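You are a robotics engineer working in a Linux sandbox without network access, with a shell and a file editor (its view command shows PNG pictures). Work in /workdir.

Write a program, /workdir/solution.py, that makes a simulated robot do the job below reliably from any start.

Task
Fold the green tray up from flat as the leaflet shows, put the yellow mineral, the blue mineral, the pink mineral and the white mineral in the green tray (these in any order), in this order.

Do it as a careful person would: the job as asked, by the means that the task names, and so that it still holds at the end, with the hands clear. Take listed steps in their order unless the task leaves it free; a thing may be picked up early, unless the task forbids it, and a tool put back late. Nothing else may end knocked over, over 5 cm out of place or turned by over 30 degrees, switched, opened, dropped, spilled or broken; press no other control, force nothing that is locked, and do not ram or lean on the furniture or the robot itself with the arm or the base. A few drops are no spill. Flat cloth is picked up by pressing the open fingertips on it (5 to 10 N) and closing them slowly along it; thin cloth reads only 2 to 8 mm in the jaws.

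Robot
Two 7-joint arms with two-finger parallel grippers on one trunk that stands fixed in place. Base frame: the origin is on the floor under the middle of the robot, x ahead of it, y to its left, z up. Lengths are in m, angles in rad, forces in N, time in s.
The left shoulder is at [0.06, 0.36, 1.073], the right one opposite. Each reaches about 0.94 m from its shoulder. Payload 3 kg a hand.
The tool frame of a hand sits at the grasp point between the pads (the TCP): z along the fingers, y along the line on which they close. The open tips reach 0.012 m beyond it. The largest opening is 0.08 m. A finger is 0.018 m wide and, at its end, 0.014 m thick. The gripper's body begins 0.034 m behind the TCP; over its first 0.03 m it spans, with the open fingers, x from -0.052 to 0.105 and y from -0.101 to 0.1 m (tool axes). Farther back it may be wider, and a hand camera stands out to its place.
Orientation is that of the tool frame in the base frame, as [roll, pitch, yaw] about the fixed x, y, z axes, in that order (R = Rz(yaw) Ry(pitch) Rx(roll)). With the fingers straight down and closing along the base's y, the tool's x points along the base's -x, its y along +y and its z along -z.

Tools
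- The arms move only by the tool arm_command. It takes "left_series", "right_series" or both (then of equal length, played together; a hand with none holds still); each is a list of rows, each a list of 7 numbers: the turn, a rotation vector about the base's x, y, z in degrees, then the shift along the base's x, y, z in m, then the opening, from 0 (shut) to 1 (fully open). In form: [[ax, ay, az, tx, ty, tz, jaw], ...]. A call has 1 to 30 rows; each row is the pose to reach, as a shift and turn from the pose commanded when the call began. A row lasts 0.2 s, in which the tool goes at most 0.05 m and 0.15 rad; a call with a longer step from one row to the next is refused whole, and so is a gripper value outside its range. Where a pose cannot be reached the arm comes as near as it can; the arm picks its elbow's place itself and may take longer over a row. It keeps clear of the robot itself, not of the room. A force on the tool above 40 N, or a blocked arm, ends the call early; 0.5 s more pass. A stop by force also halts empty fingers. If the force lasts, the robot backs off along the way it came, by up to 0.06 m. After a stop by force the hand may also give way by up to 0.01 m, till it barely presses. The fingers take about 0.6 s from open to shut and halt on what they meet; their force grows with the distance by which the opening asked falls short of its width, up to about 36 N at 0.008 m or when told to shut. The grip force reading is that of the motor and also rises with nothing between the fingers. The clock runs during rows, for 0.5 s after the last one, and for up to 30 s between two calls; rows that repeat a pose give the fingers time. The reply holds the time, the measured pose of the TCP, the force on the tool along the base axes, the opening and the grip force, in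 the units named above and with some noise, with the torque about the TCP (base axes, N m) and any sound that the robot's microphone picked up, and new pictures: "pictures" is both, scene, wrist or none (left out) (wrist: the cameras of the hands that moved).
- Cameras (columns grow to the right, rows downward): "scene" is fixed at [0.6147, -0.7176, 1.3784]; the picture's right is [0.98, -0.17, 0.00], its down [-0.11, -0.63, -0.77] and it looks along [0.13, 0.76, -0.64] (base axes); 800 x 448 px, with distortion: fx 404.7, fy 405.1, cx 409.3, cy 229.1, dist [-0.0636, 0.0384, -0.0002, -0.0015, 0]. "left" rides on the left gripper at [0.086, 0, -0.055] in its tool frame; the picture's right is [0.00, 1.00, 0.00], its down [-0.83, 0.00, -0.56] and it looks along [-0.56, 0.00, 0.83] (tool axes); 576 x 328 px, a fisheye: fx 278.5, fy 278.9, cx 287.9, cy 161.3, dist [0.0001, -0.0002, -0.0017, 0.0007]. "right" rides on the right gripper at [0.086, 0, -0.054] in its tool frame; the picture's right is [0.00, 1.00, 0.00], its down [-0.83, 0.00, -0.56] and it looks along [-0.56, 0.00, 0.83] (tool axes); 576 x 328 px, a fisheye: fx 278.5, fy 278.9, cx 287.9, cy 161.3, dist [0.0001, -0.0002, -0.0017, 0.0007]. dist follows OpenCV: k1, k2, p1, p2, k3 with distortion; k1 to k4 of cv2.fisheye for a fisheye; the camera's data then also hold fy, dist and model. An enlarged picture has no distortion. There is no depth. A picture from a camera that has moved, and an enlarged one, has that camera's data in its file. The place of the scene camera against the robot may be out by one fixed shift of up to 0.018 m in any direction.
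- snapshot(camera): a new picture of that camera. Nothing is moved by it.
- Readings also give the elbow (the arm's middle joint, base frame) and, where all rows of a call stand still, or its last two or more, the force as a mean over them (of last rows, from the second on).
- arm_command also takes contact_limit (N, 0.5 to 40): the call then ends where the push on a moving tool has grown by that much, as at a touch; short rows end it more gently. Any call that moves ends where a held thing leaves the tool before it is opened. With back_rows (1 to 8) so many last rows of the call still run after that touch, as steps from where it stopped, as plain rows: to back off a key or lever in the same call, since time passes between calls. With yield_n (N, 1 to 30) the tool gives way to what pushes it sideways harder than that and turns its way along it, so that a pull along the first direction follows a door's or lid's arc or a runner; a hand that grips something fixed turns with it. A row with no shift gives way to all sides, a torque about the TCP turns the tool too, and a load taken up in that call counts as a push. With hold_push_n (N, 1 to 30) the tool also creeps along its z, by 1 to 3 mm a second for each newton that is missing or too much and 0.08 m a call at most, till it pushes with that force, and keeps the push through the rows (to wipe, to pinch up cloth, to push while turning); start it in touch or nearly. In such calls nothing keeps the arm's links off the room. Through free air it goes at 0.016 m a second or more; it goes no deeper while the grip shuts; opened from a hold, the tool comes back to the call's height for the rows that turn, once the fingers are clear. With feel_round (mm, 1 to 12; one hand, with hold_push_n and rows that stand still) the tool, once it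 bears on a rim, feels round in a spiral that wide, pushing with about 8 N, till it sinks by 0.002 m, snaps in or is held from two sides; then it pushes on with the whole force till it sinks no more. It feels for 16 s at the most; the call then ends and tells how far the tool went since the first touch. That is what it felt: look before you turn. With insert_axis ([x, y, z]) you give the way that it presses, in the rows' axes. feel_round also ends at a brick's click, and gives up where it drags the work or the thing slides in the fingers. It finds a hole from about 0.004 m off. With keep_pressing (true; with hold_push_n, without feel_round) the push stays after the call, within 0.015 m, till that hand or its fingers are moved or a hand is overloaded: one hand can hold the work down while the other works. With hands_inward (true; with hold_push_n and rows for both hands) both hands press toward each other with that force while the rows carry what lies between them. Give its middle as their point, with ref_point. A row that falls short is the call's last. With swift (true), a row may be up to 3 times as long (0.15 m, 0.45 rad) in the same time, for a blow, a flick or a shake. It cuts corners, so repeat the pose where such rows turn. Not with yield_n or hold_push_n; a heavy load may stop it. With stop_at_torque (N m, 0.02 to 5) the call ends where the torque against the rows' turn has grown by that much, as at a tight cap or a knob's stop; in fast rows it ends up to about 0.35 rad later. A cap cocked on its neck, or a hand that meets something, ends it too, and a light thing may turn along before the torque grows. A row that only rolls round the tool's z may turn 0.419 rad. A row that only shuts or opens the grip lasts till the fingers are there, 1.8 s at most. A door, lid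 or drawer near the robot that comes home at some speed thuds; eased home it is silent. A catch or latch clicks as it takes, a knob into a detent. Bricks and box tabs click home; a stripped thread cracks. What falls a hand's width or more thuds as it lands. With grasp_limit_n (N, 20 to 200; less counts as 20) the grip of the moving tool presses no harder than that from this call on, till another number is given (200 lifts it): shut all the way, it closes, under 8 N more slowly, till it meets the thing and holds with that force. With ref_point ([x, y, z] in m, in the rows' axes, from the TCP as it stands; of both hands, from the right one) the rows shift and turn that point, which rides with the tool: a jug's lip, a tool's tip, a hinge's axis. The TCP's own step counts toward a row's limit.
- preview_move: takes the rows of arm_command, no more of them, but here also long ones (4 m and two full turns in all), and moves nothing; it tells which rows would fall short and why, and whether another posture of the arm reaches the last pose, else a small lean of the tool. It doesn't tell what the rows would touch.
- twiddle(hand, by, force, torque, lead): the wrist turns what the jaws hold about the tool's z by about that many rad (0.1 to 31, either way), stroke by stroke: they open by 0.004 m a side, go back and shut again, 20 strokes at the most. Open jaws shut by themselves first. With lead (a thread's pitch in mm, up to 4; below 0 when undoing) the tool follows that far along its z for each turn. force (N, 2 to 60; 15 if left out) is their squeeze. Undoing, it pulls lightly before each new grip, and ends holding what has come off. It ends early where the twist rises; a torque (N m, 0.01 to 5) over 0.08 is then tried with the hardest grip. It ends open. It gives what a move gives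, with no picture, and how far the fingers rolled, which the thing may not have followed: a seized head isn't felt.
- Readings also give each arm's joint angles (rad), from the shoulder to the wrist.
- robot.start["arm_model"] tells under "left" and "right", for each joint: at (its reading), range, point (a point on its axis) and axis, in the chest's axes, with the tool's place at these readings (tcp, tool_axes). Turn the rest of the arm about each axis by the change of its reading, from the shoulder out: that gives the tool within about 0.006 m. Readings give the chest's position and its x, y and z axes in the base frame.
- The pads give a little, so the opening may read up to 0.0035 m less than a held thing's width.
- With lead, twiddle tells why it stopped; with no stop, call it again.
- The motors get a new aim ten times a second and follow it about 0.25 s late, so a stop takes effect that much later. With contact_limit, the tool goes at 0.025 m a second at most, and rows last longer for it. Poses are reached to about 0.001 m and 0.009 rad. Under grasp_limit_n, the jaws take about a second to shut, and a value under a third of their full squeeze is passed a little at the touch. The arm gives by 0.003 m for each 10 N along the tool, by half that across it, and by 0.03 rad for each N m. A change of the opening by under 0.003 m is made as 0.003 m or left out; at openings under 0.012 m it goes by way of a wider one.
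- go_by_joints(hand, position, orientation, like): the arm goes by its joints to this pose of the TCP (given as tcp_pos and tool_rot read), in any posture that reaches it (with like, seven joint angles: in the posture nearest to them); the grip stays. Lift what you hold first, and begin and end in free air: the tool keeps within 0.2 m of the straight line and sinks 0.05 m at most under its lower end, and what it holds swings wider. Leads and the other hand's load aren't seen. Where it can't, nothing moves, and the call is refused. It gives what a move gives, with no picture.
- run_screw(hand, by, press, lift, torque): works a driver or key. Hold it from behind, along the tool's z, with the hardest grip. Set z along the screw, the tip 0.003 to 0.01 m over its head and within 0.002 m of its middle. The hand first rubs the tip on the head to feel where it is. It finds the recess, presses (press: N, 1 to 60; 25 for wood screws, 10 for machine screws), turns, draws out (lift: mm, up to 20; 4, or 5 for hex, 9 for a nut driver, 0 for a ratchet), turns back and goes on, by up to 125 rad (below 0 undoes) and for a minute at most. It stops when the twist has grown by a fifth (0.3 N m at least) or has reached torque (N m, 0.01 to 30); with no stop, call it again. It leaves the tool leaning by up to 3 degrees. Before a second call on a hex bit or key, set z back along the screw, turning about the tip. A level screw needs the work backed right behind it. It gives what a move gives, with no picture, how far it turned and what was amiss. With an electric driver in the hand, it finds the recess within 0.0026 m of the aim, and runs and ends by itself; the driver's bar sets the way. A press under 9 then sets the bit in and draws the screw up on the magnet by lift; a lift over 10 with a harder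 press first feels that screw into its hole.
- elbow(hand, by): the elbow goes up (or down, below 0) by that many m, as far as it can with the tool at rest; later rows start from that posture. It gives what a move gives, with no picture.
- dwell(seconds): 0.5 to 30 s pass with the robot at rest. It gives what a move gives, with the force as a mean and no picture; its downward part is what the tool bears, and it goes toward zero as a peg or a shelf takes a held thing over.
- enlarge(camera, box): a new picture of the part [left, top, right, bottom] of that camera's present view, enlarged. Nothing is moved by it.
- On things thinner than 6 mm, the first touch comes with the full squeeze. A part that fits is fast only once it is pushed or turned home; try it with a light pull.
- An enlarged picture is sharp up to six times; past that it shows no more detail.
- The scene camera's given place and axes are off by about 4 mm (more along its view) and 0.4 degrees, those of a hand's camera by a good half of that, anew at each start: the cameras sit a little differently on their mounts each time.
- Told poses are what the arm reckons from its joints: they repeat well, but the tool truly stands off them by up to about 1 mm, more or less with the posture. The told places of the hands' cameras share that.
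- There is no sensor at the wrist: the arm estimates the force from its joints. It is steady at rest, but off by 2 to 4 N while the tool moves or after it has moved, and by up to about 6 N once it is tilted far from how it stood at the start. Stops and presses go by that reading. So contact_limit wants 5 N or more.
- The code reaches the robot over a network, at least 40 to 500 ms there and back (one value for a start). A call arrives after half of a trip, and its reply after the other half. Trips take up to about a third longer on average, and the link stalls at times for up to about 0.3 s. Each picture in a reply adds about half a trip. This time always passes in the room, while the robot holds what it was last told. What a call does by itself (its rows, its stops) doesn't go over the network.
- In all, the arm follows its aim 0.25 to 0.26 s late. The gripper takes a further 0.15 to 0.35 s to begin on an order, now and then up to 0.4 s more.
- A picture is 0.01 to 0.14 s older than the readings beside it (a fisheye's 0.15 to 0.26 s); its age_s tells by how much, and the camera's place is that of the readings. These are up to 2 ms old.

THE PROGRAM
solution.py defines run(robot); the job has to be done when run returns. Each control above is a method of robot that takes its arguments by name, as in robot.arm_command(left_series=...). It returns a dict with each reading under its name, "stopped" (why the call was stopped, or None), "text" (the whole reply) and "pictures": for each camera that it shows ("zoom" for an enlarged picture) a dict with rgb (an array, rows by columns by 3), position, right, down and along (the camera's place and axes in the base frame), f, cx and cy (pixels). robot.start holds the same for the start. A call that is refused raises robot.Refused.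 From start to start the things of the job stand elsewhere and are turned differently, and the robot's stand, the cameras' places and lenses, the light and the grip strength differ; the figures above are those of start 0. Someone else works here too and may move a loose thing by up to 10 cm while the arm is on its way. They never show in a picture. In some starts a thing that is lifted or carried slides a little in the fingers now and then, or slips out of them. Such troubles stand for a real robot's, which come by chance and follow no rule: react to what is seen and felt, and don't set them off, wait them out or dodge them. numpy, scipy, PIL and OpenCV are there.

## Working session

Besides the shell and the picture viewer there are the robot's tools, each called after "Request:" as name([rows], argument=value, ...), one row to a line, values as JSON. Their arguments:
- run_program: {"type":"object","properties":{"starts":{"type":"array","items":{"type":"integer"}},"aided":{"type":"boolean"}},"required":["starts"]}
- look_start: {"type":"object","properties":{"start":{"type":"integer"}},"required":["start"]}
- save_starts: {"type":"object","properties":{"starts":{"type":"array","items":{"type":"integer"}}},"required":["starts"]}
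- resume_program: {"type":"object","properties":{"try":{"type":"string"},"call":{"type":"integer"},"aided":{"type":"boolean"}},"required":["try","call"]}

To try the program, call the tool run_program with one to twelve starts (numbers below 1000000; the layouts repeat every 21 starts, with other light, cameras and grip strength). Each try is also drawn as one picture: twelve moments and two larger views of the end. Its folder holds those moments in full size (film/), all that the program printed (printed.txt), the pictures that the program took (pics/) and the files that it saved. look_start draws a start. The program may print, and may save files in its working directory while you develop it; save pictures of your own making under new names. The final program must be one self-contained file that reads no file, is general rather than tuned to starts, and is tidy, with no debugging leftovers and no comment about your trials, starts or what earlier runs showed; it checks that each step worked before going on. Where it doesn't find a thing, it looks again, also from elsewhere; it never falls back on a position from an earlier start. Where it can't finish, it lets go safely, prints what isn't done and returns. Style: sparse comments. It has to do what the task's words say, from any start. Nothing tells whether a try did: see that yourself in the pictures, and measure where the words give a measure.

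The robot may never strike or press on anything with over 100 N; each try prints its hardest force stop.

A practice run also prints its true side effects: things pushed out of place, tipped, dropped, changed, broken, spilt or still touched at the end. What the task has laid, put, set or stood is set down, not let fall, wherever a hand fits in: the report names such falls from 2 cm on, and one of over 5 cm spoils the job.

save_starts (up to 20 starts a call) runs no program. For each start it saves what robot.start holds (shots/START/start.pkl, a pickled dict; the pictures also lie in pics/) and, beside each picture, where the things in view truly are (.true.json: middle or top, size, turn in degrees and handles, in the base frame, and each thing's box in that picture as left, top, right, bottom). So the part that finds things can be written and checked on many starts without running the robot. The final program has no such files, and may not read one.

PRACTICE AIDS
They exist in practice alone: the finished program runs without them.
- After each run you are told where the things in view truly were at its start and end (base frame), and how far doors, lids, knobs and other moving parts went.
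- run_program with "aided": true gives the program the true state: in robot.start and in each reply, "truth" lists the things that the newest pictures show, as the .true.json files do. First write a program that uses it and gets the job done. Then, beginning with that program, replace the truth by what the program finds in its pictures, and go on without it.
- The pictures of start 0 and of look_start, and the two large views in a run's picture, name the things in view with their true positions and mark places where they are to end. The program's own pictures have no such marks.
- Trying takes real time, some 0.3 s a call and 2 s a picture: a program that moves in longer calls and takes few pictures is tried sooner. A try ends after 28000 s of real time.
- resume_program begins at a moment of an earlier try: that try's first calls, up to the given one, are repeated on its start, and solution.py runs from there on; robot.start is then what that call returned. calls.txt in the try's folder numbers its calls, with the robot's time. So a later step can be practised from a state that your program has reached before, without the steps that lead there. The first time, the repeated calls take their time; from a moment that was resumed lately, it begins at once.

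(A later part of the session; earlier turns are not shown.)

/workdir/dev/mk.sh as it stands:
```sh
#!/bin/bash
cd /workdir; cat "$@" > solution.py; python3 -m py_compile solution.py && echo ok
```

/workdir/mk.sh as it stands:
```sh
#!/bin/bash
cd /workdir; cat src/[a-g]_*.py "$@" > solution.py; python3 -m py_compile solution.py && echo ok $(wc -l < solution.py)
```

Request:
resume_program(try="081_start315005", call=226, aided=true)

```text
start 315005: the program ran to its end; ended at 740 s after 36 calls; force stops 0; side effects: none; picture: runs/095_start315005/film.png
truly, at the start (base frame, m): green tray middle [0.734, -0.029, 0.741], turned -101.0 degrees; yellow mineral middle [0.587, 0.151, 0.758], turned -57.0 degrees; green tray inside top [0.738, -0.03, 0.743], turned -101.0 degrees; blue mineral middle [0.892, 0.123, 0.759], turned -85.0 degrees; pink mineral middle [0.6, -0.26, 0.759], turned -123.0 degrees; white mineral middle [0.747, -0.314, 0.759], turned -39.0 degrees; green tray left front ear middle [0.674, 0.102, 0.741], turned to 0.0 degrees (shut 90.0, open 0.0); green tray left inner wall middle [0.768, 0.139, 0.741], turned to 0.0 degrees (shut 90.0, open 0.0); green tray left wall top middle [0.762, 0.113, 0.741], turned to 0.0 degrees (shut 90.0, open 0.0); green tray right front ear middle [0.629, -0.127, 0.741], turned to 0.0 degrees (shut 90.0, open 0.0); green tray left outer wall middle [0.757, 0.086, 0.741], turned to 0.0 degrees (shut 90.0, open 0.0); green tray right inner wall middle [0.7, -0.197, 0.741], turned to 0.0 degrees (shut 90.0, open 0.0); green tray right wall top middle [0.706, -0.171, 0.741], turned to 0.0 degrees (shut 90.0, open 0.0); green tray front wall middle [0.65, -0.012, 0.741], turned to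 0.0 degrees (shut 90.0, open 0.0); green tray right outer wall middle [0.711, -0.144, 0.741], turned to 0.0 degrees (shut 90.0, open 0.0); green tray left back ear middle [0.84, 0.069, 0.741], turned to 0.0 degrees (shut 90.0, open 0.0)
truly, at the end (base frame, m): green tray middle [0.62, -0.057, 0.741], turned -91.0 degrees; yellow mineral middle [0.719, 0.258, 0.758], turned -89.0 degrees; green tray inside top [0.624, -0.057, 0.743], turned -91.0 degrees; blue mineral middle [0.8, 0.22, 0.759], turned -89.0 degrees; pink mineral middle [0.719, -0.391, 0.759], turned -90.0 degrees; white mineral middle [0.747, -0.314, 0.759], turned -39.0 degrees; green tray left wall top middle [0.621, 0.034, 0.79], turned to 87.7 degrees (shut 90.0, open 0.0); green tray left inner wall middle [0.621, 0.03, 0.766], turned to 91.4 degrees (shut 90.0, open 0.0); green tray left outer wall middle [0.621, 0.037, 0.766], turned to 89.4 degrees (shut 90.0, open 0.0); green tray left front ear middle [0.586, 0.034, 0.765], turned to 89.5 degrees (shut 90.0, open 0.0); green tray left back ear middle [0.656, 0.033, 0.765], turned to 89.5 degrees (shut 90.0, open 0.0); green tray front wall middle [0.557, -0.056, 0.766], turned to 88.0 degrees (shut 90.0, open 0.0); green tray back wall middle [0.682, -0.058, 0.766], turned to 88.0 degrees (shut 90.0, open 0.0); green tray right front ear middle [0.583, -0.146, 0.765], turned to 89.3 degrees (shut 90.0, open 0.0); green tray right back ear middle [0.654, -0.148, 0.765], turned to 87.1 degrees (shut 90.0, open 0.0); green tray right wall top middle [0.617, -0.202, 0.742], turned to 0.7 degrees (shut 90.0, open 0.0)
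truly, parts that move: green tray left front ear turns from 90 (shut) to 0 (open) degrees: 0 at the start, 0 to 91.8 on the way, 89.5 at the end; green tray left inner wall turns from 90 (shut) to 0 (open) degrees: 0 at the start, 0 to 114.7 on the way, 91.4 at the end; green tray left wall top turns from 90 (shut) to 0 (open) degrees: 0 at the start, 0 to 89.1 on the way, 87.7 at the end; green tray right front ear turns from 90 (shut) to 0 (open) degrees: 0 at the start, 0 to 89.6 on the way, 89.3 at the end; green tray left outer wall turns from 90 (shut) to 0 (open) degrees: 0 at the start, 0 to 90.7 on the way, 89.4 at the end; green tray right inner wall turns from 90 (shut) to 0 (open) degrees: 0 at the start, 0 to 0.8 on the way, 0.8 at the end; green tray right wall top turns from 90 (shut) to 0 (open) degrees: 0 at the start, 0 to 0.8 on the way, 0.7 at the end; green tray front wall turns from 90 (shut) to 0 (open) degrees: 0 at the start, 0 to 88 on the way, 88 at the end
```

```bash
cd /workdir && sh mk.sh; cut -c1-170 runs/095_start315005/log.txt | grep -v snaps | tail -n +21
```

```text
ok 1315
    #21 t=714 arm_c L4 z=7.0 F=-5,4,16 g=9.0 |  85  86  90  90  89  87  90  69 111   -   1   - @0.619,-0.056,-1 t0 
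    #22 t=715 arm_c L3 z=7.1 F=-2,2,16 g=13.6 |  85  85  91  92  89  87  91  69 106   -   1   - @0.619,-0.056,-1 t0 
    #23 t=717 arm_c L6 z=13.0 F=1,0,-0 g=13.3 |  85  85  90  90  89  87  90  68 106   -   1   - @0.619,-0.054,-1 t1 
    #24 t=719 arm_c L3 z=12.6 F=0,-1,0 g=9.3 |  85  85  90  90  89  87  90  68 112   -   1   - @0.619,-0.055,-1 t0 
    #25 t=721 arm_c L3 z=9.8 F=1,-0,1 g=12.5 |  85  85  90  90  89  87  90  66 110   -   1   - @0.618,-0.054,-1 t0 
    #26 t=724 arm_c L6 z=5.3 F=-2,2,19 g=9.6 |  87  87  90  90  89  87  90  86  94   -   1   - @0.619,-0.057,-1 t1 heard: click, click
    #27 t=725 arm_c L3 z=5.0 F=-2,1,17 g=13.6 |  88  88  90  90  89  87  90  87  94   -   1   - @0.619,-0.057,-1 t0 
    #28 t=726 arm_c L4 z=5.4 F=0,1,3 g=13.6 |  88  88  90  90  89  87  89  85  94   -   1   - @0.619,-0.057,-1 t0 
    #29 t=728 arm_c L3 z=5.4 F=-1,0,3 g=9.3 |  88  88  90  90  89  87  90  85  95   -   1   - @0.619,-0.055,-1 t0 
    #30 t=730 arm_c L4 z=5.4 F=-2,1,12 g=9.3 |  88  88  90  90  89  87  90  85  95   -   1   - @0.619,-0.055,-1 t0 
    #31 t=731 arm_c L3 z=5.3 F=-0,2,12 g=13.3 |  88  88  90  90  89  87  91  86  95   -   1   - @0.620,-0.056,-1 t0 
    #32 t=732 arm_c L3 z=4.9 F=-2,1,18 g=13.3 |  88  88  90  90  89  87  91  89  92   -   1   - @0.620,-0.056,-1 t0 
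    #33 t=734 arm_c L3 z=4.9 F=-4,2,22 g=13.3 |  88  88  90  90  89  87  91  89  92   -   1   - @0.620,-0.056,-1 t0 
    #34 t=735 arm_c L3 z=4.8 F=-5,3,27 g=13.3 |  88  88  90  90  89  87  91  89  91   -   1   - @0.620,-0.056,-1 t0 
    #35 t=738 arm_c L10 z=20.9 F=0,-1,1 g=20.3 |  88  88  90  90  89  87  89  88  91   -   1   - @0.620,-0.057,-1 t0 
    #36 t=740 arm_c L5 z=80.9 F=1,-0,-1 g=35.4 |  88  88  90  90  89  87  89  88  91   -   1   - @0.620,-0.057,-1 t0 
```

```bash
cd /workdir && cat > tmp/zz.py <<'EOF'
_STOP = ['put the']
_RESUME = dict(call=192, mounts={1: [0]*6, -1: [0]*6}, table=[0.7403, 0.516, -0.464, 0.378], clicks={},
               expected=([0.614, -0.041, 0.7403], 0, [85, 86, 90, 90, 90, 88, 38, 2, 1, 0, 0, 0.]))
EOF
sh mk.sh src/z_debug.py tmp/zz.py
```

```text
ok 1405
```

Request:
resume_program(try="081_start315005", call=192, aided=true)

```text
start 315005: the program ran to its end; ended at 804 s after 93 calls; force stops 1, the hardest at 40 N; side effects: none; picture: runs/096_start315005/film.png
truly, at the start (base frame, m): green tray middle [0.734, -0.029, 0.741], turned -101.0 degrees; yellow mineral middle [0.587, 0.151, 0.758], turned -57.0 degrees; green tray inside top [0.738, -0.03, 0.743], turned -101.0 degrees; blue mineral middle [0.892, 0.123, 0.759], turned -85.0 degrees; pink mineral middle [0.6, -0.26, 0.759], turned -123.0 degrees; white mineral middle [0.747, -0.314, 0.759], turned -39.0 degrees; green tray left front ear middle [0.674, 0.102, 0.741], turned to 0.0 degrees (shut 90.0, open 0.0); green tray left inner wall middle [0.768, 0.139, 0.741], turned to 0.0 degrees (shut 90.0, open 0.0); green tray left wall top middle [0.762, 0.113, 0.741], turned to 0.0 degrees (shut 90.0, open 0.0); green tray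 right front ear middle [0.629, -0.127, 0.741], turned to 0.0 degrees (shut 90.0, open 0.0); green tray left outer wall middle [0.757, 0.086, 0.741], turned to 0.0 degrees (shut 90.0, open 0.0); green tray right inner wall middle [0.7, -0.197, 0.741], turned to 0.0 degrees (shut 90.0, open 0.0); green tray right wall top middle [0.706, -0.171, 0.741], turned to 0.0 degrees (shut 90.0, open 0.0); green tray front wall middle [0.65, -0.012, 0.741], turned to 0.0 degrees (shut 90.0, open 0.0); green tray right outer wall middle [0.711, -0.144, 0.741], turned to 0.0 degrees (shut 90.0, open 0.0); green tray left back ear middle [0.84, 0.069, 0.741], turned to 0.0 degrees (shut 90.0, open 0.0)
truly, at the end (base frame, m): green tray middle [0.622, -0.041, 0.741], turned -88.0 degrees; yellow mineral middle [0.719, 0.258, 0.758], turned -89.0 degrees; green tray inside top [0.626, -0.041, 0.743], turned -88.0 degrees; blue mineral middle [0.8, 0.22, 0.759], turned -89.0 degrees; pink mineral middle [0.719, -0.391, 0.759], turned -90.0 degrees; white mineral middle [0.747, -0.314, 0.759], turned -39.0 degrees; green tray right wall top middle [0.625, -0.131, 0.79], turned to 89.8 degrees (shut 90.0, open 0.0); green tray left wall top middle [0.62, 0.049, 0.79], turned to 87.6 degrees (shut 90.0, open 0.0); green tray right outer wall middle [0.625, -0.134, 0.766], turned to 89.4 degrees (shut 90.0, open 0.0); green tray right inner wall middle [0.625, -0.127, 0.766], turned to 89.3 degrees (shut 90.0, open 0.0); green tray left outer wall middle [0.62, 0.053, 0.766], turned to 89.4 degrees (shut 90.0, open 0.0); green tray left inner wall middle [0.62, 0.046, 0.766], turned to 91.5 degrees (shut 90.0, open 0.0); green tray front wall middle [0.56, -0.043, 0.766], turned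 to 89.4 degrees (shut 90.0, open 0.0); green tray back wall middle [0.684, -0.039, 0.766], turned to 89.4 degrees (shut 90.0, open 0.0)
truly, parts that move: green tray left front ear turns from 90 (shut) to 0 (open) degrees: 0 at the start, 0 to 91.8 on the way, 89.5 at the end; green tray left inner wall turns from 90 (shut) to 0 (open) degrees: 0 at the start, 0 to 110.8 on the way, 91.5 at the end; green tray left wall top turns from 90 (shut) to 0 (open) degrees: 0 at the start, 0 to 89 on the way, 87.6 at the end; green tray right front ear turns from 90 (shut) to 0 (open) degrees: 0 at the start, 0 to 90.1 on the way, 89.5 at the end; green tray left outer wall turns from 90 (shut) to 0 (open) degrees: 0 at the start, 0 to 90.6 on the way, 89.4 at the end; green tray right inner wall turns from 90 (shut) to 0 (open) degrees: 0 at the start, 0 to 99.1 on the way, 89.3 at the end; green tray right wall top turns from 90 (shut) to 0 (open) degrees: 0 at the start, 0 to 99.7 on the way, 89.8 at the end; green tray front wall turns from 90 (shut) to 0 (open) degrees: 0 at the start, 0 to 89.4 on the way, 89.4 at the end
Stopped: debug stop. Not done: put the yellow mineral in, put the blue mineral in, put the pink mineral in, put the white mineral in.
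```

```bash
cd /workdir && sh mk.sh; grep -E "STEP|LOOK|err|click|passed" runs/096_start315005/log.txt | cut -c1-170
```

```text
ok 1315
LOOK views=4 cpu=2.0 0.5880,-0.0141,-24.5 est  82  89 121 121  88  86  50  63  70   0   0   0
     err -0.0,-1.1,-0.5 true  85   -  85  89  90  88  51  55  63   -   1   1  y(0.712,0.256|7 t0) b(0.794,0.220|6 t0) p(0.712,-0.386|9 t0) w(0.740,-0.306|11 t0)
STEP set the tray square on the table after call 195 {}
LOOK views=4 cpu=2.8 0.6161,-0.0420,0.2 est  83  87 121 123  88  85  47  66  69   0   0   0
     err 0.1,0.0,0.2 true   -   -  85  89  90  88  51  53  60   1   1   1  y(0.714,0.256|5 t0) b(0.794,0.218|6 t0) p(0.710,-0.388|9 t0) w(0.740,-0.306|11 t0)
STEP roll the left end in after call 206 {}
    #227 t=668 arm_c L3 z=4.8 F=-0,-0,12 g=13.0 |  88  88  90  90  89  87  90  87  92   -   1   - @0.620,-0.044,0 t0 heard: click, click
LOOK views=4 cpu=3.1 0.6210,-0.0436,1.1 est  88  89 121 124  88  85  91  90  90   0   0   0
     err -0.0,0.4,0.1 true  88  88   -   -  89  87  89  88  92   0   1   1  y(0.714,0.258|5 t0) b(0.796,0.220|4 t0) p(0.712,-0.386|9 t0) w(0.740,-0.304|12 t0)
STEP crease the right end after call 238 {1: 2}
LOOK views=4 cpu=3.4 0.6195,-0.0430,1.7 est  90  88 121 124  85  81  94  90  90  32   9   1
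     err -1.5,1.0,0.7 true  89  88   -   -  89  88  89  88  92  38   1   1  y(0.714,0.258|5 t0) b(0.794,0.220|6 t0) p(0.712,-0.386|9 t0) w(0.742,-0.306|9 t0)
STEP roll the right end in after call 252 {1: 2}
    #270 t=771 arm_c R3 z=14.2 F=2,1,-1 g=17.7 |  89  88   -   -  90  90  89  88  92  90  80  98 @0.621,-0.039,2 t0 heard: click, click / stopped in row 3 (right hand): t
LOOK views=4 cpu=3.6 0.6211,-0.0400,1.8 est  90  90 121 124  81  81  92  90  90  92  90  90
     err -0.9,1.0,-0.2 true  89  89   -   -   -   -  89  88  92  89  90  89  y(0.714,0.256|5 t0) b(0.794,0.220|6 t0) p(0.712,-0.388|8 t0) w(0.740,-0.306|11 t0)
STEP put the yellow mineral in the tray after call 284 {1: 2, -1: 2}
```

```bash
cd /workdir && sh mk.sh && md5sum solution.py && cp solution.py tmp/clean_v4.py && awk 'length>120' solution.py | wc -l
```

```text
ok 1315
b224679e92683ee5193c2e792f01caaf  solution.py
0
```

Request:
run_program(starts=[420000,420002,420004,420005,420006,420009,420010,420012,420014,420015,420017,420018])

```text
start 420000: the program ran to its end; ended at 945 s after 325 calls; force stops 0; side effects: none; picture: runs/097_start420000/film.png
truly, at the start (base frame, m): green tray middle [0.706, -0.058, 0.741], turned -87.0 degrees; yellow mineral middle [0.582, 0.138, 0.758], turned -100.0 degrees; green tray inside top [0.71, -0.058, 0.743], turned -87.0 degrees; blue mineral middle [0.725, 0.27, 0.759], turned -111.0 degrees; pink mineral middle [0.62, -0.371, 0.759], turned -134.0 degrees; white mineral middle [0.807, -0.287, 0.759], turned -75.0 degrees; green tray left inner wall middle [0.699, 0.114, 0.741], turned to 0.0 degrees (shut 90.0, open 0.0); green tray right front ear middle [0.627, -0.178, 0.741], turned to 0.0 degrees (shut 90.0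, open 0.0); green tray left wall top middle [0.7, 0.087, 0.741], turned to 0.0 degrees (shut 90.0, open 0.0); green tray right inner wall middle [0.714, -0.229, 0.741], turned to 0.0 degrees (shut 90.0, open 0.0); green tray left outer wall middle [0.701, 0.06, 0.741], turned to 0.0 degrees (shut 90.0, open 0.0); green tray right wall top middle [0.713, -0.202, 0.741], turned to 0.0 degrees (shut 90.0, open 0.0); green tray left front ear middle [0.617, 0.055, 0.741], turned to 0.0 degrees (shut 90.0, open 0.0); green tray right outer wall middle [0.711, -0.175, 0.741], turned to 0.0 degrees (shut 90.0, open 0.0); green tray left back ear middle [0.785, 0.063, 0.741], turned to 0.0 degrees (shut 90.0, open 0.0); green tray front wall middle [0.621, -0.062, 0.741], turned to 0.0 degrees (shut 90.0, open 0.0)
truly, at the end (base frame, m): green tray middle [0.612, -0.043, 0.741], turned -91.0 degrees; yellow mineral middle [0.639, -0.043, 0.761], turned -92.0 degrees; green tray inside top [0.616, -0.043, 0.743], turned -91.0 degrees; blue mineral middle [0.587, -0.042, 0.762], turned -93.0 degrees; pink mineral middle [0.612, -0.092, 0.762], turned -1.0 degrees; white mineral middle [0.614, 0.006, 0.761], turned -91.0 degrees; green tray right wall top middle [0.611, -0.134, 0.79], turned to 89.5 degrees (shut 90.0, open 0.0); green tray left wall top middle [0.613, 0.047, 0.79], turned to 87.6 degrees (shut 90.0, open 0.0); green tray right outer wall middle [0.611, -0.137, 0.766], turned to 89.4 degrees (shut 90.0, open 0.0); green tray right inner wall middle [0.611, -0.13, 0.766], turned to 89.7 degrees (shut 90.0, open 0.0); green tray left outer wall middle [0.613, 0.05, 0.766], turned to 89.4 degrees (shut 90.0, open 0.0); green tray left inner wall middle [0.613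, 0.043, 0.766], turned to 91.5 degrees (shut 90.0, open 0.0); green tray front wall middle [0.55, -0.043, 0.766], turned to 89.4 degrees (shut 90.0, open 0.0); green tray back wall middle [0.674, -0.044, 0.766], turned to 89.4 degrees (shut 90.0, open 0.0)
truly, parts that move: green tray left inner wall turns from 90 (shut) to 0 (open) degrees: 0 at the start, 0 to 111 on the way, 91.5 at the end; green tray right front ear turns from 90 (shut) to 0 (open) degrees: 0 at the start, -17.8 to 153 on the way, 89.5 at the end; green tray left wall top turns from 90 (shut) to 0 (open) degrees: 0 at the start, 0 to 98.4 on the way, 87.6 at the end; green tray right inner wall turns from 90 (shut) to 0 (open) degrees: 0 at the start, 0 to 106.8 on the way, 89.7 at the end; green tray left outer wall turns from 90 (shut) to 0 (open) degrees: 0 at the start, 0 to 92.3 on the way, 89.4 at the end; green tray right wall top turns from 90 (shut) to 0 (open) degrees: 0 at the start, 0 to 99.2 on the way, 89.5 at the end; green tray left front ear turns from 90 (shut) to 0 (open) degrees: 0 at the start, -17.8 to 156.2 on the way, 89.5 at the end; green tray right outer wall turns from 90 (shut) to 0 (open) degrees: 0 at the start, 0 to 90.6 on the way, 89.4 at the end
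Trying to move the yellow mineral aside: the jaws have not got its base.
Trying to put the white mineral in the tray: what the hand held got away.
The tray is folded and holds all four minerals.

start 420002: the program ran to its end; ended at 896 s after 321 calls; force stops 0; side effects: none; picture: runs/097_start420002/film.png
truly, at the start (base frame, m): green tray middle [0.693, -0.039, 0.741], turned -54.0 degrees; yellow mineral middle [0.628, 0.283, 0.758], turned -55.0 degrees; green tray inside top [0.696, -0.037, 0.743], turned -54.0 degrees; blue mineral middle [0.854, 0.174, 0.759], turned -137.0 degrees; pink mineral middle [0.648, -0.351, 0.759], turned -105.0 degrees; white mineral middle [0.752, -0.311, 0.759], turned -91.0 degrees; green tray left inner wall middle [0.591, 0.099, 0.741], turned to 0.0 degrees (shut 90.0, open 0.0); green tray left wall top middle [0.607, 0.078, 0.741], turned to 0.0 degrees (shut 90.0, open 0.0); green tray left outer wall middle [0.623, 0.056, 0.741], turned to 0.0 degrees (shut 90.0, open 0.0); green tray left front ear middle [0.556, 0.005, 0.741], turned to 0.0 degrees (shut 90.0, open 0.0); green tray right front ear middle [0.694, -0.183, 0.741], turned to 0.0 degrees (shut 90.0, open 0.0); green tray left back ear middle [0.692, 0.105, 0.741], turned to 0.0 degrees (shut 90.0, open 0.0); green tray front wall middle [0.624, -0.09, 0.741], turned to 0.0 degrees (shut 90.0, open 0.0); green tray right inner wall middle [0.795, -0.177, 0.741], turned to 0.0 degrees (shut 90.0, open 0.0); green tray right wall top middle [0.779, -0.156, 0.741], turned to 0.0 degrees (shut 90.0, open 0.0); green tray right outer wall middle [0.763, -0.134, 0.741], turned to 0.0 degrees (shut 90.0, open 0.0)
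truly, at the end (base frame, m): green tray middle [0.615, -0.039, 0.741], turned -90.0 degrees; yellow mineral middle [0.644, -0.039, 0.761], turned -91.0 degrees; green tray inside top [0.619, -0.039, 0.743], turned -90.0 degrees; blue mineral middle [0.589, -0.039, 0.762], turned -180.0 degrees; pink mineral middle [0.614, -0.088, 0.762], turned 0.0 degrees; white mineral middle [0.615, 0.012, 0.762], turned -1.0 degrees; green tray right wall top middle [0.615, -0.129, 0.79], turned to 90.2 degrees (shut 90.0, open 0.0); green tray left wall top middle [0.615, 0.051, 0.79], turned to 88.7 degrees (shut 90.0, open 0.0); green tray right outer wall middle [0.615, -0.132, 0.766], turned to 89.4 degrees (shut 90.0, open 0.0); green tray right inner wall middle [0.615, -0.125, 0.766], turned to 89.0 degrees (shut 90.0, open 0.0); green tray left outer wall middle [0.615, 0.055, 0.766], turned to 89.4 degrees (shut 90.0, open 0.0); green tray left inner wall middle [0.615, 0.048, 0.766], turned to 90.5 degrees (shut 90.0, open 0.0); green tray front wall middle [0.553, -0.039, 0.766], turned to 89.4 degrees (shut 90.0, open 0.0); green tray back wall middle [0.677, -0.039, 0.766], turned to 89.4 degrees (shut 90.0, open 0.0)
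truly, parts that move: green tray left inner wall turns from 90 (shut) to 0 (open) degrees: 0 at the start, 0 to 108.8 on the way, 90.5 at the end; green tray left wall top turns from 90 (shut) to 0 (open) degrees: 0 at the start, 0 to 99.2 on the way, 88.7 at the end; green tray left outer wall turns from 90 (shut) to 0 (open) degrees: 0 at the start, 0 to 91.6 on the way, 89.4 at the end; green tray left front ear turns from 90 (shut) to 0 (open) degrees: 0 at the start, -18 to 153.1 on the way, 89.5 at the end; green tray right front ear turns from 90 (shut) to 0 (open) degrees: 0 at the start, -18 to 155 on the way, 89.5 at the end; green tray left back ear turns from 90 (shut) to 0 (open) degrees: 0 at the start, -20.1 to 151.2 on the way, 89.5 at the end; green tray front wall turns from 90 (shut) to 0 (open) degrees: 0 at the start, -0.3 to 142.4 on the way, 89.4 at the end; green tray right inner wall turns from 90 (shut) to 0 (open) degrees: 0 at the start, 0 to 105.7 on the way, 89 at the end
Trying to put the yellow mineral in the tray: the jaws have not got its base.
The tray is folded and holds all four minerals.

start 420004: the program ran to its end; ended at 872 s after 327 calls; force stops 0; side effects: none; picture: runs/097_start420004/film.png
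truly, at the start (base frame, m): green tray middle [0.671, -0.048, 0.741], turned -64.0 degrees; yellow mineral middle [0.561, 0.251, 0.758], turned -87.0 degrees; green tray inside top [0.674, -0.046, 0.743], turned -64.0 degrees; blue mineral middle [0.685, 0.202, 0.759], turned -92.0 degrees; pink mineral middle [0.601, -0.292, 0.759], turned -88.0 degrees; white mineral middle [0.681, -0.306, 0.759], turned -62.0 degrees; green tray left inner wall middle [0.595, 0.107, 0.741], turned to 0.0 degrees (shut 90.0, open 0.0); green tray left back ear middle [0.695, 0.094, 0.741], turned to 0.0 degrees (shut 90.0, open 0.0); green tray left wall top middle [0.607, 0.082, 0.741], turned to 0.0 degrees (shut 90.0, open 0.0); green tray left outer wall middle [0.619, 0.058, 0.741], turned to 0.0 degrees (shut 90.0, open 0.0); green tray left front ear middle [0.543, 0.02, 0.741], turned to 0.0 degrees (shut 90.0, open 0.0); green tray back wall middle [0.747, -0.01, 0.741], turned to -0.0 degrees (shut 90.0, open 0.0); green tray right front ear middle [0.646, -0.19, 0.741], turned to 0.0 degrees (shut 90.0, open 0.0); green tray front wall middle [0.594, -0.085, 0.741], turned to 0.0 degrees (shut 90.0, open 0.0); tray leaflet middle [0.975, 0.033, 0.873], turned -99.0 degrees; green tray right outer wall middle [0.722, -0.153, 0.741], turned to 0.0 degrees (shut 90.0, open 0.0)
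truly, at the end (base frame, m): green tray middle [0.614, -0.041, 0.741], turned -91.0 degrees; yellow mineral middle [0.64, -0.041, 0.761], turned -90.0 degrees; green tray inside top [0.618, -0.041, 0.743], turned -91.0 degrees; blue mineral middle [0.587, -0.041, 0.762], turned -91.0 degrees; pink mineral middle [0.613, -0.091, 0.762], turned 1.0 degrees; white mineral middle [0.615, 0.013, 0.762], turned 89.0 degrees; green tray right wall top middle [0.613, -0.131, 0.79], turned to 90.3 degrees (shut 90.0, open 0.0); green tray left wall top middle [0.615, 0.05, 0.79], turned to 88.4 degrees (shut 90.0, open 0.0); green tray right outer wall middle [0.613, -0.134, 0.766], turned to 89.4 degrees (shut 90.0, open 0.0); green tray right inner wall middle [0.613, -0.127, 0.766], turned to 88.8 degrees (shut 90.0, open 0.0); green tray left outer wall middle [0.615, 0.053, 0.766], turned to 89.4 degrees (shut 90.0, open 0.0); green tray left inner wall middle [0.615, 0.046, 0.766], turned to 90.8 degrees (shut 90.0, open 0.0); green tray front wall middle [0.552, -0.04, 0.766], turned to 89.4 degrees (shut 90.0, open 0.0); green tray back wall middle [0.676, -0.041, 0.766], turned to 89.4 degrees (shut 90.0, open 0.0)
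truly, parts that move: green tray left inner wall turns from 90 (shut) to 0 (open) degrees: 0 at the start, 0 to 109.1 on the way, 90.8 at the end; green tray left back ear turns from 90 (shut) to 0 (open) degrees: 0 at the start, -20.8 to 151.5 on the way, 89.5 at the end; green tray left wall top turns from 90 (shut) to 0 (open) degrees: 0 at the start, 0 to 98.9 on the way, 88.4 at the end; green tray left outer wall turns from 90 (shut) to 0 (open) degrees: 0 at the start, 0 to 91.4 on the way, 89.4 at the end; green tray left front ear turns from 90 (shut) to 0 (open) degrees: 0 at the start, -16.5 to 151.7 on the way, 89.5 at the end; green tray back wall turns from 90 (shut) to 0 (open) degrees: -0 at the start, -0 to 143.4 on the way, 89.4 at the end; green tray right front ear turns from 90 (shut) to 0 (open) degrees: 0 at the start, -16.5 to 154.8 on the way, 89.5 at the end; green tray front wall turns from 90 (shut) to 0 (open) degrees: 0 at the start, -0.3 to 141.8 on the way, 89.4 at the end
Trying to move the yellow mineral aside: a finger came down on something.
The tray is folded and holds all four minerals.

start 420005: the program ran to its end; ended at 777 s after 301 calls; force stops 0; side effects: none; picture: runs/097_start420005/film.png
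truly, at the start (base frame, m): green tray middle [0.734, -0.029, 0.741], turned -101.0 degrees; yellow mineral middle [0.587, 0.151, 0.758], turned -57.0 degrees; green tray inside top [0.738, -0.029, 0.743], turned -101.0 degrees; blue mineral middle [0.892, 0.123, 0.759], turned -85.0 degrees; pink mineral middle [0.6, -0.259, 0.759], turned -123.0 degrees; white mineral middle [0.747, -0.314, 0.759], turned -39.0 degrees; green tray left front ear middle [0.674, 0.102, 0.741], turned to 0.0 degrees (shut 90.0, open 0.0); green tray right inner wall middle [0.701, -0.197, 0.741], turned to 0.0 degrees (shut 90.0, open 0.0); green tray front wall middle [0.65, -0.012, 0.741], turned to 0.0 degrees (shut 90.0, open 0.0); green tray right front ear middle [0.629, -0.127, 0.741], turned to 0.0 degrees (shut 90.0, open 0.0); green tray left wall top middle [0.762, 0.113, 0.741], turned to 0.0 degrees (shut 90.0, open 0.0); green tray left inner wall middle [0.768, 0.14, 0.741], turned to 0.0 degrees (shut 90.0, open 0.0); green tray left outer wall middle [0.757, 0.087, 0.741], turned to 0.0 degrees (shut 90.0, open 0.0); green tray right wall top middle [0.706, -0.171, 0.741], turned to 0.0 degrees (shut 90.0, open 0.0); green tray right outer wall middle [0.711, -0.144, 0.741], turned to 0.0 degrees (shut 90.0, open 0.0); green tray left back ear middle [0.84, 0.07, 0.741], turned to 0.0 degrees (shut 90.0, open 0.0)
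truly, at the end (base frame, m): green tray middle [0.617, -0.047, 0.741], turned -90.0 degrees; yellow mineral middle [0.642, -0.046, 0.761], turned -89.0 degrees; green tray inside top [0.621, -0.047, 0.743], turned -90.0 degrees; blue mineral middle [0.589, -0.047, 0.762], turned -91.0 degrees; pink mineral middle [0.618, -0.099, 0.762], turned -1.0 degrees; white mineral middle [0.618, 0.004, 0.762], turned 90.0 degrees; green tray right wall top middle [0.617, -0.137, 0.79], turned to 89.2 degrees (shut 90.0, open 0.0); green tray left wall top middle [0.617, 0.044, 0.79], turned to 88.6 degrees (shut 90.0, open 0.0); green tray right outer wall middle [0.617, -0.14, 0.766], turned to 89.4 degrees (shut 90.0, open 0.0); green tray right inner wall middle [0.617, -0.133, 0.766], turned to 89.9 degrees (shut 90.0, open 0.0); green tray left outer wall middle [0.617, 0.047, 0.766], turned to 89.4 degrees (shut 90.0, open 0.0); green tray left inner wall middle [0.617, 0.04, 0.766], turned to 90.6 degrees (shut 90.0, open 0.0); green tray front wall middle [0.556, -0.046, 0.766], turned to 89.4 degrees (shut 90.0, open 0.0); green tray back wall middle [0.679, -0.047, 0.766], turned to 89.4 degrees (shut 90.0, open 0.0)
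truly, parts that move: green tray left front ear turns from 90 (shut) to 0 (open) degrees: 0 at the start, -19.8 to 154.7 on the way, 89.5 at the end; green tray right inner wall turns from 90 (shut) to 0 (open) degrees: 0 at the start, 0 to 105.1 on the way, 89.9 at the end; green tray front wall turns from 90 (shut) to 0 (open) degrees: 0 at the start, -0.2 to 143.1 on the way, 89.4 at the end; green tray right front ear turns from 90 (shut) to 0 (open) degrees: 0 at the start, -19.8 to 157.9 on the way, 89.5 at the end; green tray left wall top turns from 90 (shut) to 0 (open) degrees: 0 at the start, 0 to 99.1 on the way, 88.6 at the end; green tray left inner wall turns from 90 (shut) to 0 (open) degrees: 0 at the start, 0 to 110 on the way, 90.6 at the end; green tray left outer wall turns from 90 (shut) to 0 (open) degrees: 0 at the start, 0 to 91.5 on the way, 89.4 at the end; green tray right wall top turns from 90 (shut) to 0 (open) degrees: 0 at the start, 0 to 99 on the way, 89.2 at the end
The tray is folded and holds all four minerals.

start 420006: the program ran to its end; ended at 827 s after 306 calls; force stops 0; side effects: none; picture: runs/097_start420006/film.png
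truly, at the start (base frame, m): green tray middle [0.673, -0.03, 0.741], turned -119.0 degrees; yellow mineral middle [0.679, 0.297, 0.758], turned -45.0 degrees; green tray inside top [0.677, -0.032, 0.743], turned -119.0 degrees; blue mineral middle [0.775, 0.282, 0.759], turned -76.0 degrees; pink mineral middle [0.579, -0.336, 0.759], turned -99.0 degrees; white mineral middle [0.858, -0.262, 0.759], turned -40.0 degrees; green tray right inner wall middle [0.589, -0.18, 0.741], turned to 0.0 degrees (shut 90.0, open 0.0); green tray right wall top middle [0.603, -0.156, 0.741], turned to 0.0 degrees (shut 90.0, open 0.0); green tray right front ear middle [0.543, -0.091, 0.741], turned to 0.0 degrees (shut 90.0, open 0.0); green tray right outer wall middle [0.616, -0.132, 0.741], turned to 0.0 degrees (shut 90.0, open 0.0); green tray left front ear middle [0.657, 0.113, 0.741], turned to 0.0 degrees (shut 90.0, open 0.0); green tray right back ear middle [0.69, -0.173, 0.741], turned to 0.0 degrees (shut 90.0, open 0.0); green tray front wall middle [0.599, 0.012, 0.741], turned to 0.0 degrees (shut 90.0, open 0.0); green tray left wall top middle [0.744, 0.097, 0.741], turned to 0.0 degrees (shut 90.0, open 0.0); green tray left outer wall middle [0.731, 0.073, 0.741], turned to 0.0 degrees (shut 90.0, open 0.0); green tray left inner wall middle [0.757, 0.12, 0.741], turned to 0.0 degrees (shut 90.0, open 0.0)
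truly, at the end (base frame, m): green tray middle [0.616, -0.045, 0.741], turned -89.0 degrees; yellow mineral middle [0.643, -0.046, 0.761], turned 0.0 degrees; green tray inside top [0.62, -0.045, 0.743], turned -89.0 degrees; blue mineral middle [0.588, -0.046, 0.762], turned -89.0 degrees; pink mineral middle [0.617, -0.095, 0.762], turned 2.0 degrees; white mineral middle [0.616, 0.004, 0.762], turned 91.0 degrees; green tray right wall top middle [0.617, -0.135, 0.79], turned to 89.0 degrees (shut 90.0, open 0.0); green tray left wall top middle [0.615, 0.045, 0.79], turned to 88.0 degrees (shut 90.0, open 0.0); green tray right outer wall middle [0.617, -0.138, 0.766], turned to 89.4 degrees (shut 90.0, open 0.0); green tray right inner wall middle [0.617, -0.131, 0.766], turned to 90.2 degrees (shut 90.0, open 0.0); green tray left outer wall middle [0.615, 0.049, 0.766], turned to 89.4 degrees (shut 90.0, open 0.0); green tray left inner wall middle [0.615, 0.042, 0.766], turned to 91.1 degrees (shut 90.0, open 0.0); green tray front wall middle [0.554, -0.046, 0.766], turned to 89.4 degrees (shut 90.0, open 0.0); green tray back wall middle [0.678, -0.044, 0.766], turned to 89.4 degrees (shut 90.0, open 0.0)
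truly, parts that move: green tray right inner wall turns from 90 (shut) to 0 (open) degrees: 0 at the start, 0 to 109.3 on the way, 90.2 at the end; green tray right wall top turns from 90 (shut) to 0 (open) degrees: 0 at the start, 0 to 99 on the way, 89 at the end; green tray right front ear turns from 90 (shut) to 0 (open) degrees: 0 at the start, -17.9 to 153.5 on the way, 89.5 at the end; green tray right outer wall turns from 90 (shut) to 0 (open) degrees: 0 at the start, 0 to 90.6 on the way, 89.4 at the end; green tray left front ear turns from 90 (shut) to 0 (open) degrees: 0 at the start, -17.9 to 155.4 on the way, 89.5 at the end; green tray right back ear turns from 90 (shut) to 0 (open) degrees: 0 at the start, -19.9 to 148.2 on the way, 89.5 at the end; green tray front wall turns from 90 (shut) to 0 (open) degrees: 0 at the start, -0.3 to 142.4 on the way, 89.4 at the end; green tray left wall top turns from 90 (shut) to 0 (open) degrees: 0 at the start, 0 to 99.2 on the way, 88 at the end
The tray is folded and holds all four minerals.

start 420009: the program ran to its end; ended at 871 s after 330 calls; force stops 1, the hardest at 40 N; side effects: none; picture: runs/097_start420009/film.png
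truly, at the start (base frame, m): green tray middle [0.693, -0.069, 0.741], turned -70.0 degrees; yellow mineral middle [0.677, 0.29, 0.758], turned -101.0 degrees; green tray inside top [0.697, -0.067, 0.743], turned -70.0 degrees; blue mineral middle [0.815, 0.245, 0.759], turned -101.0 degrees; pink mineral middle [0.656, -0.312, 0.759], turned -120.0 degrees; white mineral middle [0.856, -0.332, 0.759], turned -101.0 degrees; green tray right front ear middle [0.653, -0.207, 0.741], turned to 0.0 degrees (shut 90.0, open 0.0); green tray front wall middle [0.613, -0.097, 0.741], turned to 0.0 degrees (shut 90.0, open 0.0); green tray right outer wall middle [0.733, -0.179, 0.741], turned to 0.0 degrees (shut 90.0, open 0.0); green tray right wall top middle [0.742, -0.205, 0.741], turned to 0.0 degrees (shut 90.0, open 0.0); green tray right inner wall middle [0.751, -0.23, 0.741], turned to 0.0 degrees (shut 90.0, open 0.0); green tray left inner wall middle [0.636, 0.093, 0.741], turned to 0.0 degrees (shut 90.0, open 0.0); green tray left wall top middle [0.645, 0.068, 0.741], turned to 0.0 degrees (shut 90.0, open 0.0); green tray left front ear middle [0.575, 0.013, 0.741], turned to 0.0 degrees (shut 90.0, open 0.0); green tray right back ear middle [0.812, -0.15, 0.741], turned to 0.0 degrees (shut 90.0, open 0.0); green tray left outer wall middle [0.654, 0.042, 0.741], turned to 0.0 degrees (shut 90.0, open 0.0)
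truly, at the end (base frame, m): green tray middle [0.616, -0.045, 0.741], turned -91.0 degrees; yellow mineral middle [0.642, -0.046, 0.761], turned -92.0 degrees; green tray inside top [0.62, -0.045, 0.743], turned -91.0 degrees; blue mineral middle [0.59, -0.044, 0.762], turned -93.0 degrees; pink mineral middle [0.615, -0.095, 0.762], turned -1.0 degrees; white mineral middle [0.618, 0.006, 0.762], turned -2.0 degrees; green tray right wall top middle [0.614, -0.135, 0.79], turned to 89.5 degrees (shut 90.0, open 0.0); green tray left wall top middle [0.618, 0.045, 0.79], turned to 89.4 degrees (shut 90.0, open 0.0); green tray right outer wall middle [0.614, -0.139, 0.766], turned to 89.4 degrees (shut 90.0, open 0.0); green tray right inner wall middle [0.614, -0.132, 0.766], turned to 89.7 degrees (shut 90.0, open 0.0); green tray left outer wall middle [0.618, 0.048, 0.766], turned to 89.4 degrees (shut 90.0, open 0.0); green tray left inner wall middle [0.617, 0.041, 0.766], turned to 89.7 degrees (shut 90.0, open 0.0); green tray front wall middle [0.554, -0.044, 0.766], turned to 89.4 degrees (shut 90.0, open 0.0); green tray back wall middle [0.677, -0.046, 0.766], turned to 89.4 degrees (shut 90.0, open 0.0)
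truly, parts that move: green tray right front ear turns from 90 (shut) to 0 (open) degrees: 0 at the start, -19.9 to 152.3 on the way, 89.5 at the end; green tray front wall turns from 90 (shut) to 0 (open) degrees: 0 at the start, -0.3 to 143.1 on the way, 89.4 at the end; green tray right outer wall turns from 90 (shut) to 0 (open) degrees: 0 at the start, 0 to 90.6 on the way, 89.4 at the end; green tray right wall top turns from 90 (shut) to 0 (open) degrees: 0 at the start, 0 to 99.4 on the way, 89.5 at the end; green tray right inner wall turns from 90 (shut) to 0 (open) degrees: 0 at the start, 0 to 107 on the way, 89.7 at the end; green tray left inner wall turns from 90 (shut) to 0 (open) degrees: 0 at the start, 0 to 107 on the way, 89.7 at the end; green tray left wall top turns from 90 (shut) to 0 (open) degrees: 0 at the start, 0 to 99.1 on the way, 89.4 at the end; green tray left front ear turns from 90 (shut) to 0 (open) degrees: 0 at the start, -19.9 to 153.3 on the way, 89.5 at the end
Trying to raise the front wall: a hand met something.
The tray is folded and holds all four minerals.

start 420010: the program ran to its end; ended at 915 s after 304 calls; force stops 0; side effects: none; picture: runs/097_start420010/film.png
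truly, at the start (base frame, m): green tray middle [0.697, -0.022, 0.741], turned -117.0 degrees; yellow mineral middle [0.575, 0.138, 0.758], turned -95.0 degrees; green tray inside top [0.701, -0.024, 0.743], turned -117.0 degrees; blue mineral middle [0.763, 0.288, 0.759], turned -118.0 degrees; pink mineral middle [0.686, -0.285, 0.759], turned -116.0 degrees; white mineral middle [0.68, -0.371, 0.759], turned -78.0 degrees; green tray left front ear middle [0.676, 0.121, 0.741], turned to 0.0 degrees (shut 90.0, open 0.0); green tray right inner wall middle [0.618, -0.174, 0.741], turned to 0.0 degrees (shut 90.0, open 0.0); green tray right wall top middle [0.63, -0.15, 0.741], turned to 0.0 degrees (shut 90.0, open 0.0); green tray right back ear middle [0.718, -0.164, 0.741], turned to 0.0 degrees (shut 90.0, open 0.0); green tray right outer wall middle [0.643, -0.126, 0.741], turned to 0.0 degrees (shut 90.0, open 0.0); green tray front wall middle [0.621, 0.018, 0.741], turned to 0.0 degrees (shut 90.0, open 0.0); green tray left outer wall middle [0.751, 0.082, 0.741], turned to 0.0 degrees (shut 90.0, open 0.0); green tray left wall top middle [0.764, 0.107, 0.741], turned to 0.0 degrees (shut 90.0, open 0.0); green tray left inner wall middle [0.776, 0.13, 0.741], turned to 0.0 degrees (shut 90.0, open 0.0); green tray right front ear middle [0.568, -0.087, 0.741], turned to 0.0 degrees (shut 90.0, open 0.0)
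truly, at the end (base frame, m): green tray middle [0.619, -0.043, 0.741], turned -88.0 degrees; yellow mineral middle [0.647, -0.042, 0.761], turned -90.0 degrees; green tray inside top [0.623, -0.043, 0.743], turned -88.0 degrees; blue mineral middle [0.595, -0.043, 0.762], turned -90.0 degrees; pink mineral middle [0.621, -0.092, 0.762], turned 2.0 degrees; white mineral middle [0.618, 0.007, 0.762], turned 2.0 degrees; green tray right wall top middle [0.622, -0.133, 0.79], turned to 89.5 degrees (shut 90.0, open 0.0); green tray left wall top middle [0.617, 0.048, 0.79], turned to 88.7 degrees (shut 90.0, open 0.0); green tray right outer wall middle [0.622, -0.136, 0.766], turned to 89.4 degrees (shut 90.0, open 0.0); green tray right inner wall middle [0.622, -0.129, 0.766], turned to 89.7 degrees (shut 90.0, open 0.0); green tray left outer wall middle [0.616, 0.051, 0.766], turned to 89.4 degrees (shut 90.0, open 0.0); green tray left inner wall middle [0.617, 0.044, 0.766], turned to 90.5 degrees (shut 90.0, open 0.0); green tray front wall middle [0.558, -0.045, 0.766], turned to 89.4 degrees (shut 90.0, open 0.0); green tray back wall middle [0.681, -0.041, 0.766], turned to 89.4 degrees (shut 90.0, open 0.0); tray leaflet middle [0.944, -0.167, 0.873], turned -90.0 degrees
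truly, parts that move: green tray left front ear turns from 90 (shut) to 0 (open) degrees: 0 at the start, -16.8 to 154.2 on the way, 89.5 at the end; green tray right inner wall turns from 90 (shut) to 0 (open) degrees: 0 at the start, 0 to 105.4 on the way, 89.7 at the end; green tray right wall top turns from 90 (shut) to 0 (open) degrees: 0 at the start, 0 to 99.1 on the way, 89.5 at the end; green tray right back ear turns from 90 (shut) to 0 (open) degrees: 0 at the start, -20.7 to 147.9 on the way, 89.5 at the end; green tray right outer wall turns from 90 (shut) to 0 (open) degrees: 0 at the start, 0 to 90.6 on the way, 89.4 at the end; green tray front wall turns from 90 (shut) to 0 (open) degrees: 0 at the start, -0.3 to 141.9 on the way, 89.4 at the end; green tray left outer wall turns from 90 (shut) to 0 (open) degrees: 0 at the start, 0 to 91.6 on the way, 89.4 at the end; green tray left wall top turns from 90 (shut) to 0 (open) degrees: 0 at the start, 0 to 99 on the way, 88.7 at the end
Trying to move the pink mineral aside: the jaws have not got its base.
The tray is folded and holds all four minerals.

start 420012: the program ran to its end; ended at 885 s after 305 calls; force stops 0; side effects: none; picture: runs/097_start420012/film.png
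truly, at the start (base frame, m): green tray middle [0.729, -0.005, 0.741], turned -81.0 degrees; yellow mineral middle [0.659, 0.235, 0.758], turned -101.0 degrees; green tray inside top [0.733, -0.004, 0.743], turned -81.0 degrees; blue mineral middle [0.753, 0.235, 0.759], turned -132.0 degrees; pink mineral middle [0.57, -0.261, 0.759], turned -111.0 degrees; white mineral middle [0.744, -0.278, 0.759], turned -72.0 degrees; green tray right front ear middle [0.665, -0.133, 0.741], turned to 0.0 degrees (shut 90.0, open 0.0); green tray right inner wall middle [0.757, -0.174, 0.741], turned to 0.0 degrees (shut 90.0, open 0.0); green tray right wall top middle [0.752, -0.148, 0.741], turned to 0.0 degrees (shut 90.0, open 0.0); green tray right outer wall middle [0.748, -0.121, 0.741], turned to 0.0 degrees (shut 90.0, open 0.0); green tray front wall middle [0.645, -0.018, 0.741], turned to 0.0 degrees (shut 90.0, open 0.0); green tray left inner wall middle [0.702, 0.165, 0.741], turned to 0.0 degrees (shut 90.0, open 0.0); green tray left wall top middle [0.707, 0.138, 0.741], turned to 0.0 degrees (shut 90.0, open 0.0); green tray left outer wall middle [0.711, 0.111, 0.741], turned to 0.0 degrees (shut 90.0, open 0.0); green tray left front ear middle [0.628, 0.097, 0.741], turned to 0.0 degrees (shut 90.0, open 0.0); green tray right back ear middle [0.831, -0.107, 0.741], turned to 0.0 degrees (shut 90.0, open 0.0)
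truly, at the end (base frame, m): green tray middle [0.618, -0.045, 0.741], turned -90.0 degrees; yellow mineral middle [0.644, -0.045, 0.761], turned -91.0 degrees; green tray inside top [0.622, -0.045, 0.743], turned -90.0 degrees; blue mineral middle [0.592, -0.045, 0.762], turned -91.0 degrees; pink mineral middle [0.619, -0.095, 0.762], turned 0.0 degrees; white mineral middle [0.619, 0.005, 0.762], turned 0.0 degrees; green tray right wall top middle [0.618, -0.135, 0.79], turned to 89.7 degrees (shut 90.0, open 0.0); green tray left wall top middle [0.618, 0.045, 0.79], turned to 89.3 degrees (shut 90.0, open 0.0); green tray right outer wall middle [0.618, -0.139, 0.766], turned to 89.4 degrees (shut 90.0, open 0.0); green tray right inner wall middle [0.618, -0.132, 0.766], turned to 89.5 degrees (shut 90.0, open 0.0); green tray right back ear middle [0.653, -0.135, 0.765], turned to 89.5 degrees (shut 90.0, open 0.0); green tray left outer wall middle [0.618, 0.048, 0.766], turned to 89.4 degrees (shut 90.0, open 0.0); green tray left inner wall middle [0.618, 0.041, 0.766], turned to 89.8 degrees (shut 90.0, open 0.0); green tray front wall middle [0.556, -0.045, 0.766], turned to 89.4 degrees (shut 90.0, open 0.0); green tray back wall middle [0.679, -0.045, 0.766], turned to 89.4 degrees (shut 90.0, open 0.0)
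truly, parts that move: green tray right front ear turns from 90 (shut) to 0 (open) degrees: 0 at the start, -19.4 to 157.9 on the way, 89.5 at the end; green tray right inner wall turns from 90 (shut) to 0 (open) degrees: 0 at the start, 0 to 105.1 on the way, 89.5 at the end; green tray right wall top turns from 90 (shut) to 0 (open) degrees: 0 at the start, 0 to 98.7 on the way, 89.7 at the end; green tray right outer wall turns from 90 (shut) to 0 (open) degrees: 0 at the start, 0 to 90.6 on the way, 89.4 at the end; green tray front wall turns from 90 (shut) to 0 (open) degrees: 0 at the start, -0.3 to 142.9 on the way, 89.4 at the end; green tray left inner wall turns from 90 (shut) to 0 (open) degrees: 0 at the start, 0 to 102.5 on the way, 89.8 at the end; green tray left wall top turns from 90 (shut) to 0 (open) degrees: 0 at the start, 0 to 99.3 on the way, 89.3 at the end; green tray left outer wall turns from 90 (shut) to 0 (open) degrees: 0 at the start, 0 to 91.2 on the way, 89.4 at the end
Trying to move the pink mineral aside: the jaws have not got its base.
The tray is folded and holds all four minerals.

start 420014: the program ran to its end; ended at 857 s after 322 calls; force stops 0; side effects: none; picture: runs/097_start420014/film.png
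truly, at the start (base frame, m): green tray middle [0.672, -0.039, 0.741], turned -73.0 degrees; yellow mineral middle [0.603, 0.219, 0.758], turned -82.0 degrees; green tray inside top [0.676, -0.037, 0.743], turned -73.0 degrees; blue mineral middle [0.743, 0.212, 0.759], turned -125.0 degrees; pink mineral middle [0.615, -0.33, 0.759], turned -72.0 degrees; white mineral middle [0.759, -0.366, 0.759], turned -46.0 degrees; green tray left inner wall middle [0.623, 0.126, 0.741], turned to 0.0 degrees (shut 90.0, open 0.0); green tray left wall top middle [0.631, 0.1, 0.741], turned to 0.0 degrees (shut 90.0, open 0.0); green tray left outer wall middle [0.639, 0.074, 0.741], turned to 0.0 degrees (shut 90.0, open 0.0); green tray left front ear middle [0.558, 0.049, 0.741], turned to 0.0 degrees (shut 90.0, open 0.0); green tray left back ear middle [0.72, 0.097, 0.741], turned to 0.0 degrees (shut 90.0, open 0.0); green tray right front ear middle [0.625, -0.175, 0.741], turned to 0.0 degrees (shut 90.0, open 0.0); green tray right inner wall middle [0.721, -0.203, 0.741], turned to 0.0 degrees (shut 90.0, open 0.0); green tray right wall top middle [0.714, -0.177, 0.741], turned to 0.0 degrees (shut 90.0, open 0.0); green tray front wall middle [0.59, -0.063, 0.741], turned to 0.0 degrees (shut 90.0, open 0.0); green tray right outer wall middle [0.706, -0.151, 0.741], turned to 0.0 degrees (shut 90.0, open 0.0)
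truly, at the end (base frame, m): green tray middle [0.614, -0.041, 0.741], turned -89.0 degrees; yellow mineral middle [0.642, -0.041, 0.761], turned -90.0 degrees; green tray inside top [0.618, -0.041, 0.743], turned -89.0 degrees; blue mineral middle [0.588, -0.042, 0.762], turned -5.0 degrees; pink mineral middle [0.614, -0.092, 0.762], turned 1.0 degrees; white mineral middle [0.613, 0.008, 0.762], turned 3.0 degrees; green tray right wall top middle [0.616, -0.131, 0.79], turned to 89.9 degrees (shut 90.0, open 0.0); green tray left wall top middle [0.612, 0.049, 0.79], turned to 88.3 degrees (shut 90.0, open 0.0); green tray right outer wall middle [0.616, -0.135, 0.766], turned to 89.4 degrees (shut 90.0, open 0.0); green tray right inner wall middle [0.616, -0.128, 0.766], turned to 89.3 degrees (shut 90.0, open 0.0); green tray left outer wall middle [0.612, 0.052, 0.766], turned to 89.4 degrees (shut 90.0, open 0.0); green tray left inner wall middle [0.612, 0.045, 0.766], turned to 90.9 degrees (shut 90.0, open 0.0); green tray front wall middle [0.553, -0.042, 0.766], turned to 89.4 degrees (shut 90.0, open 0.0); green tray back wall middle [0.676, -0.04, 0.766], turned to 89.4 degrees (shut 90.0, open 0.0)
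truly, parts that move: green tray left inner wall turns from 90 (shut) to 0 (open) degrees: 0 at the start, 0 to 110.4 on the way, 90.9 at the end; green tray left wall top turns from 90 (shut) to 0 (open) degrees: 0 at the start, 0 to 99.2 on the way, 88.3 at the end; green tray left outer wall turns from 90 (shut) to 0 (open) degrees: 0 at the start, 0 to 91.3 on the way, 89.4 at the end; green tray left front ear turns from 90 (shut) to 0 (open) degrees: 0 at the start, -21 to 152.6 on the way, 89.5 at the end; green tray left back ear turns from 90 (shut) to 0 (open) degrees: 0 at the start, -18.8 to 151.8 on the way, 89.5 at the end; green tray right front ear turns from 90 (shut) to 0 (open) degrees: 0 at the start, -21 to 156.3 on the way, 89.5 at the end; green tray right inner wall turns from 90 (shut) to 0 (open) degrees: 0 at the start, 0 to 107.1 on the way, 89.3 at the end; green tray right wall top turns from 90 (shut) to 0 (open) degrees: 0 at the start, 0 to 98.7 on the way, 89.9 at the end
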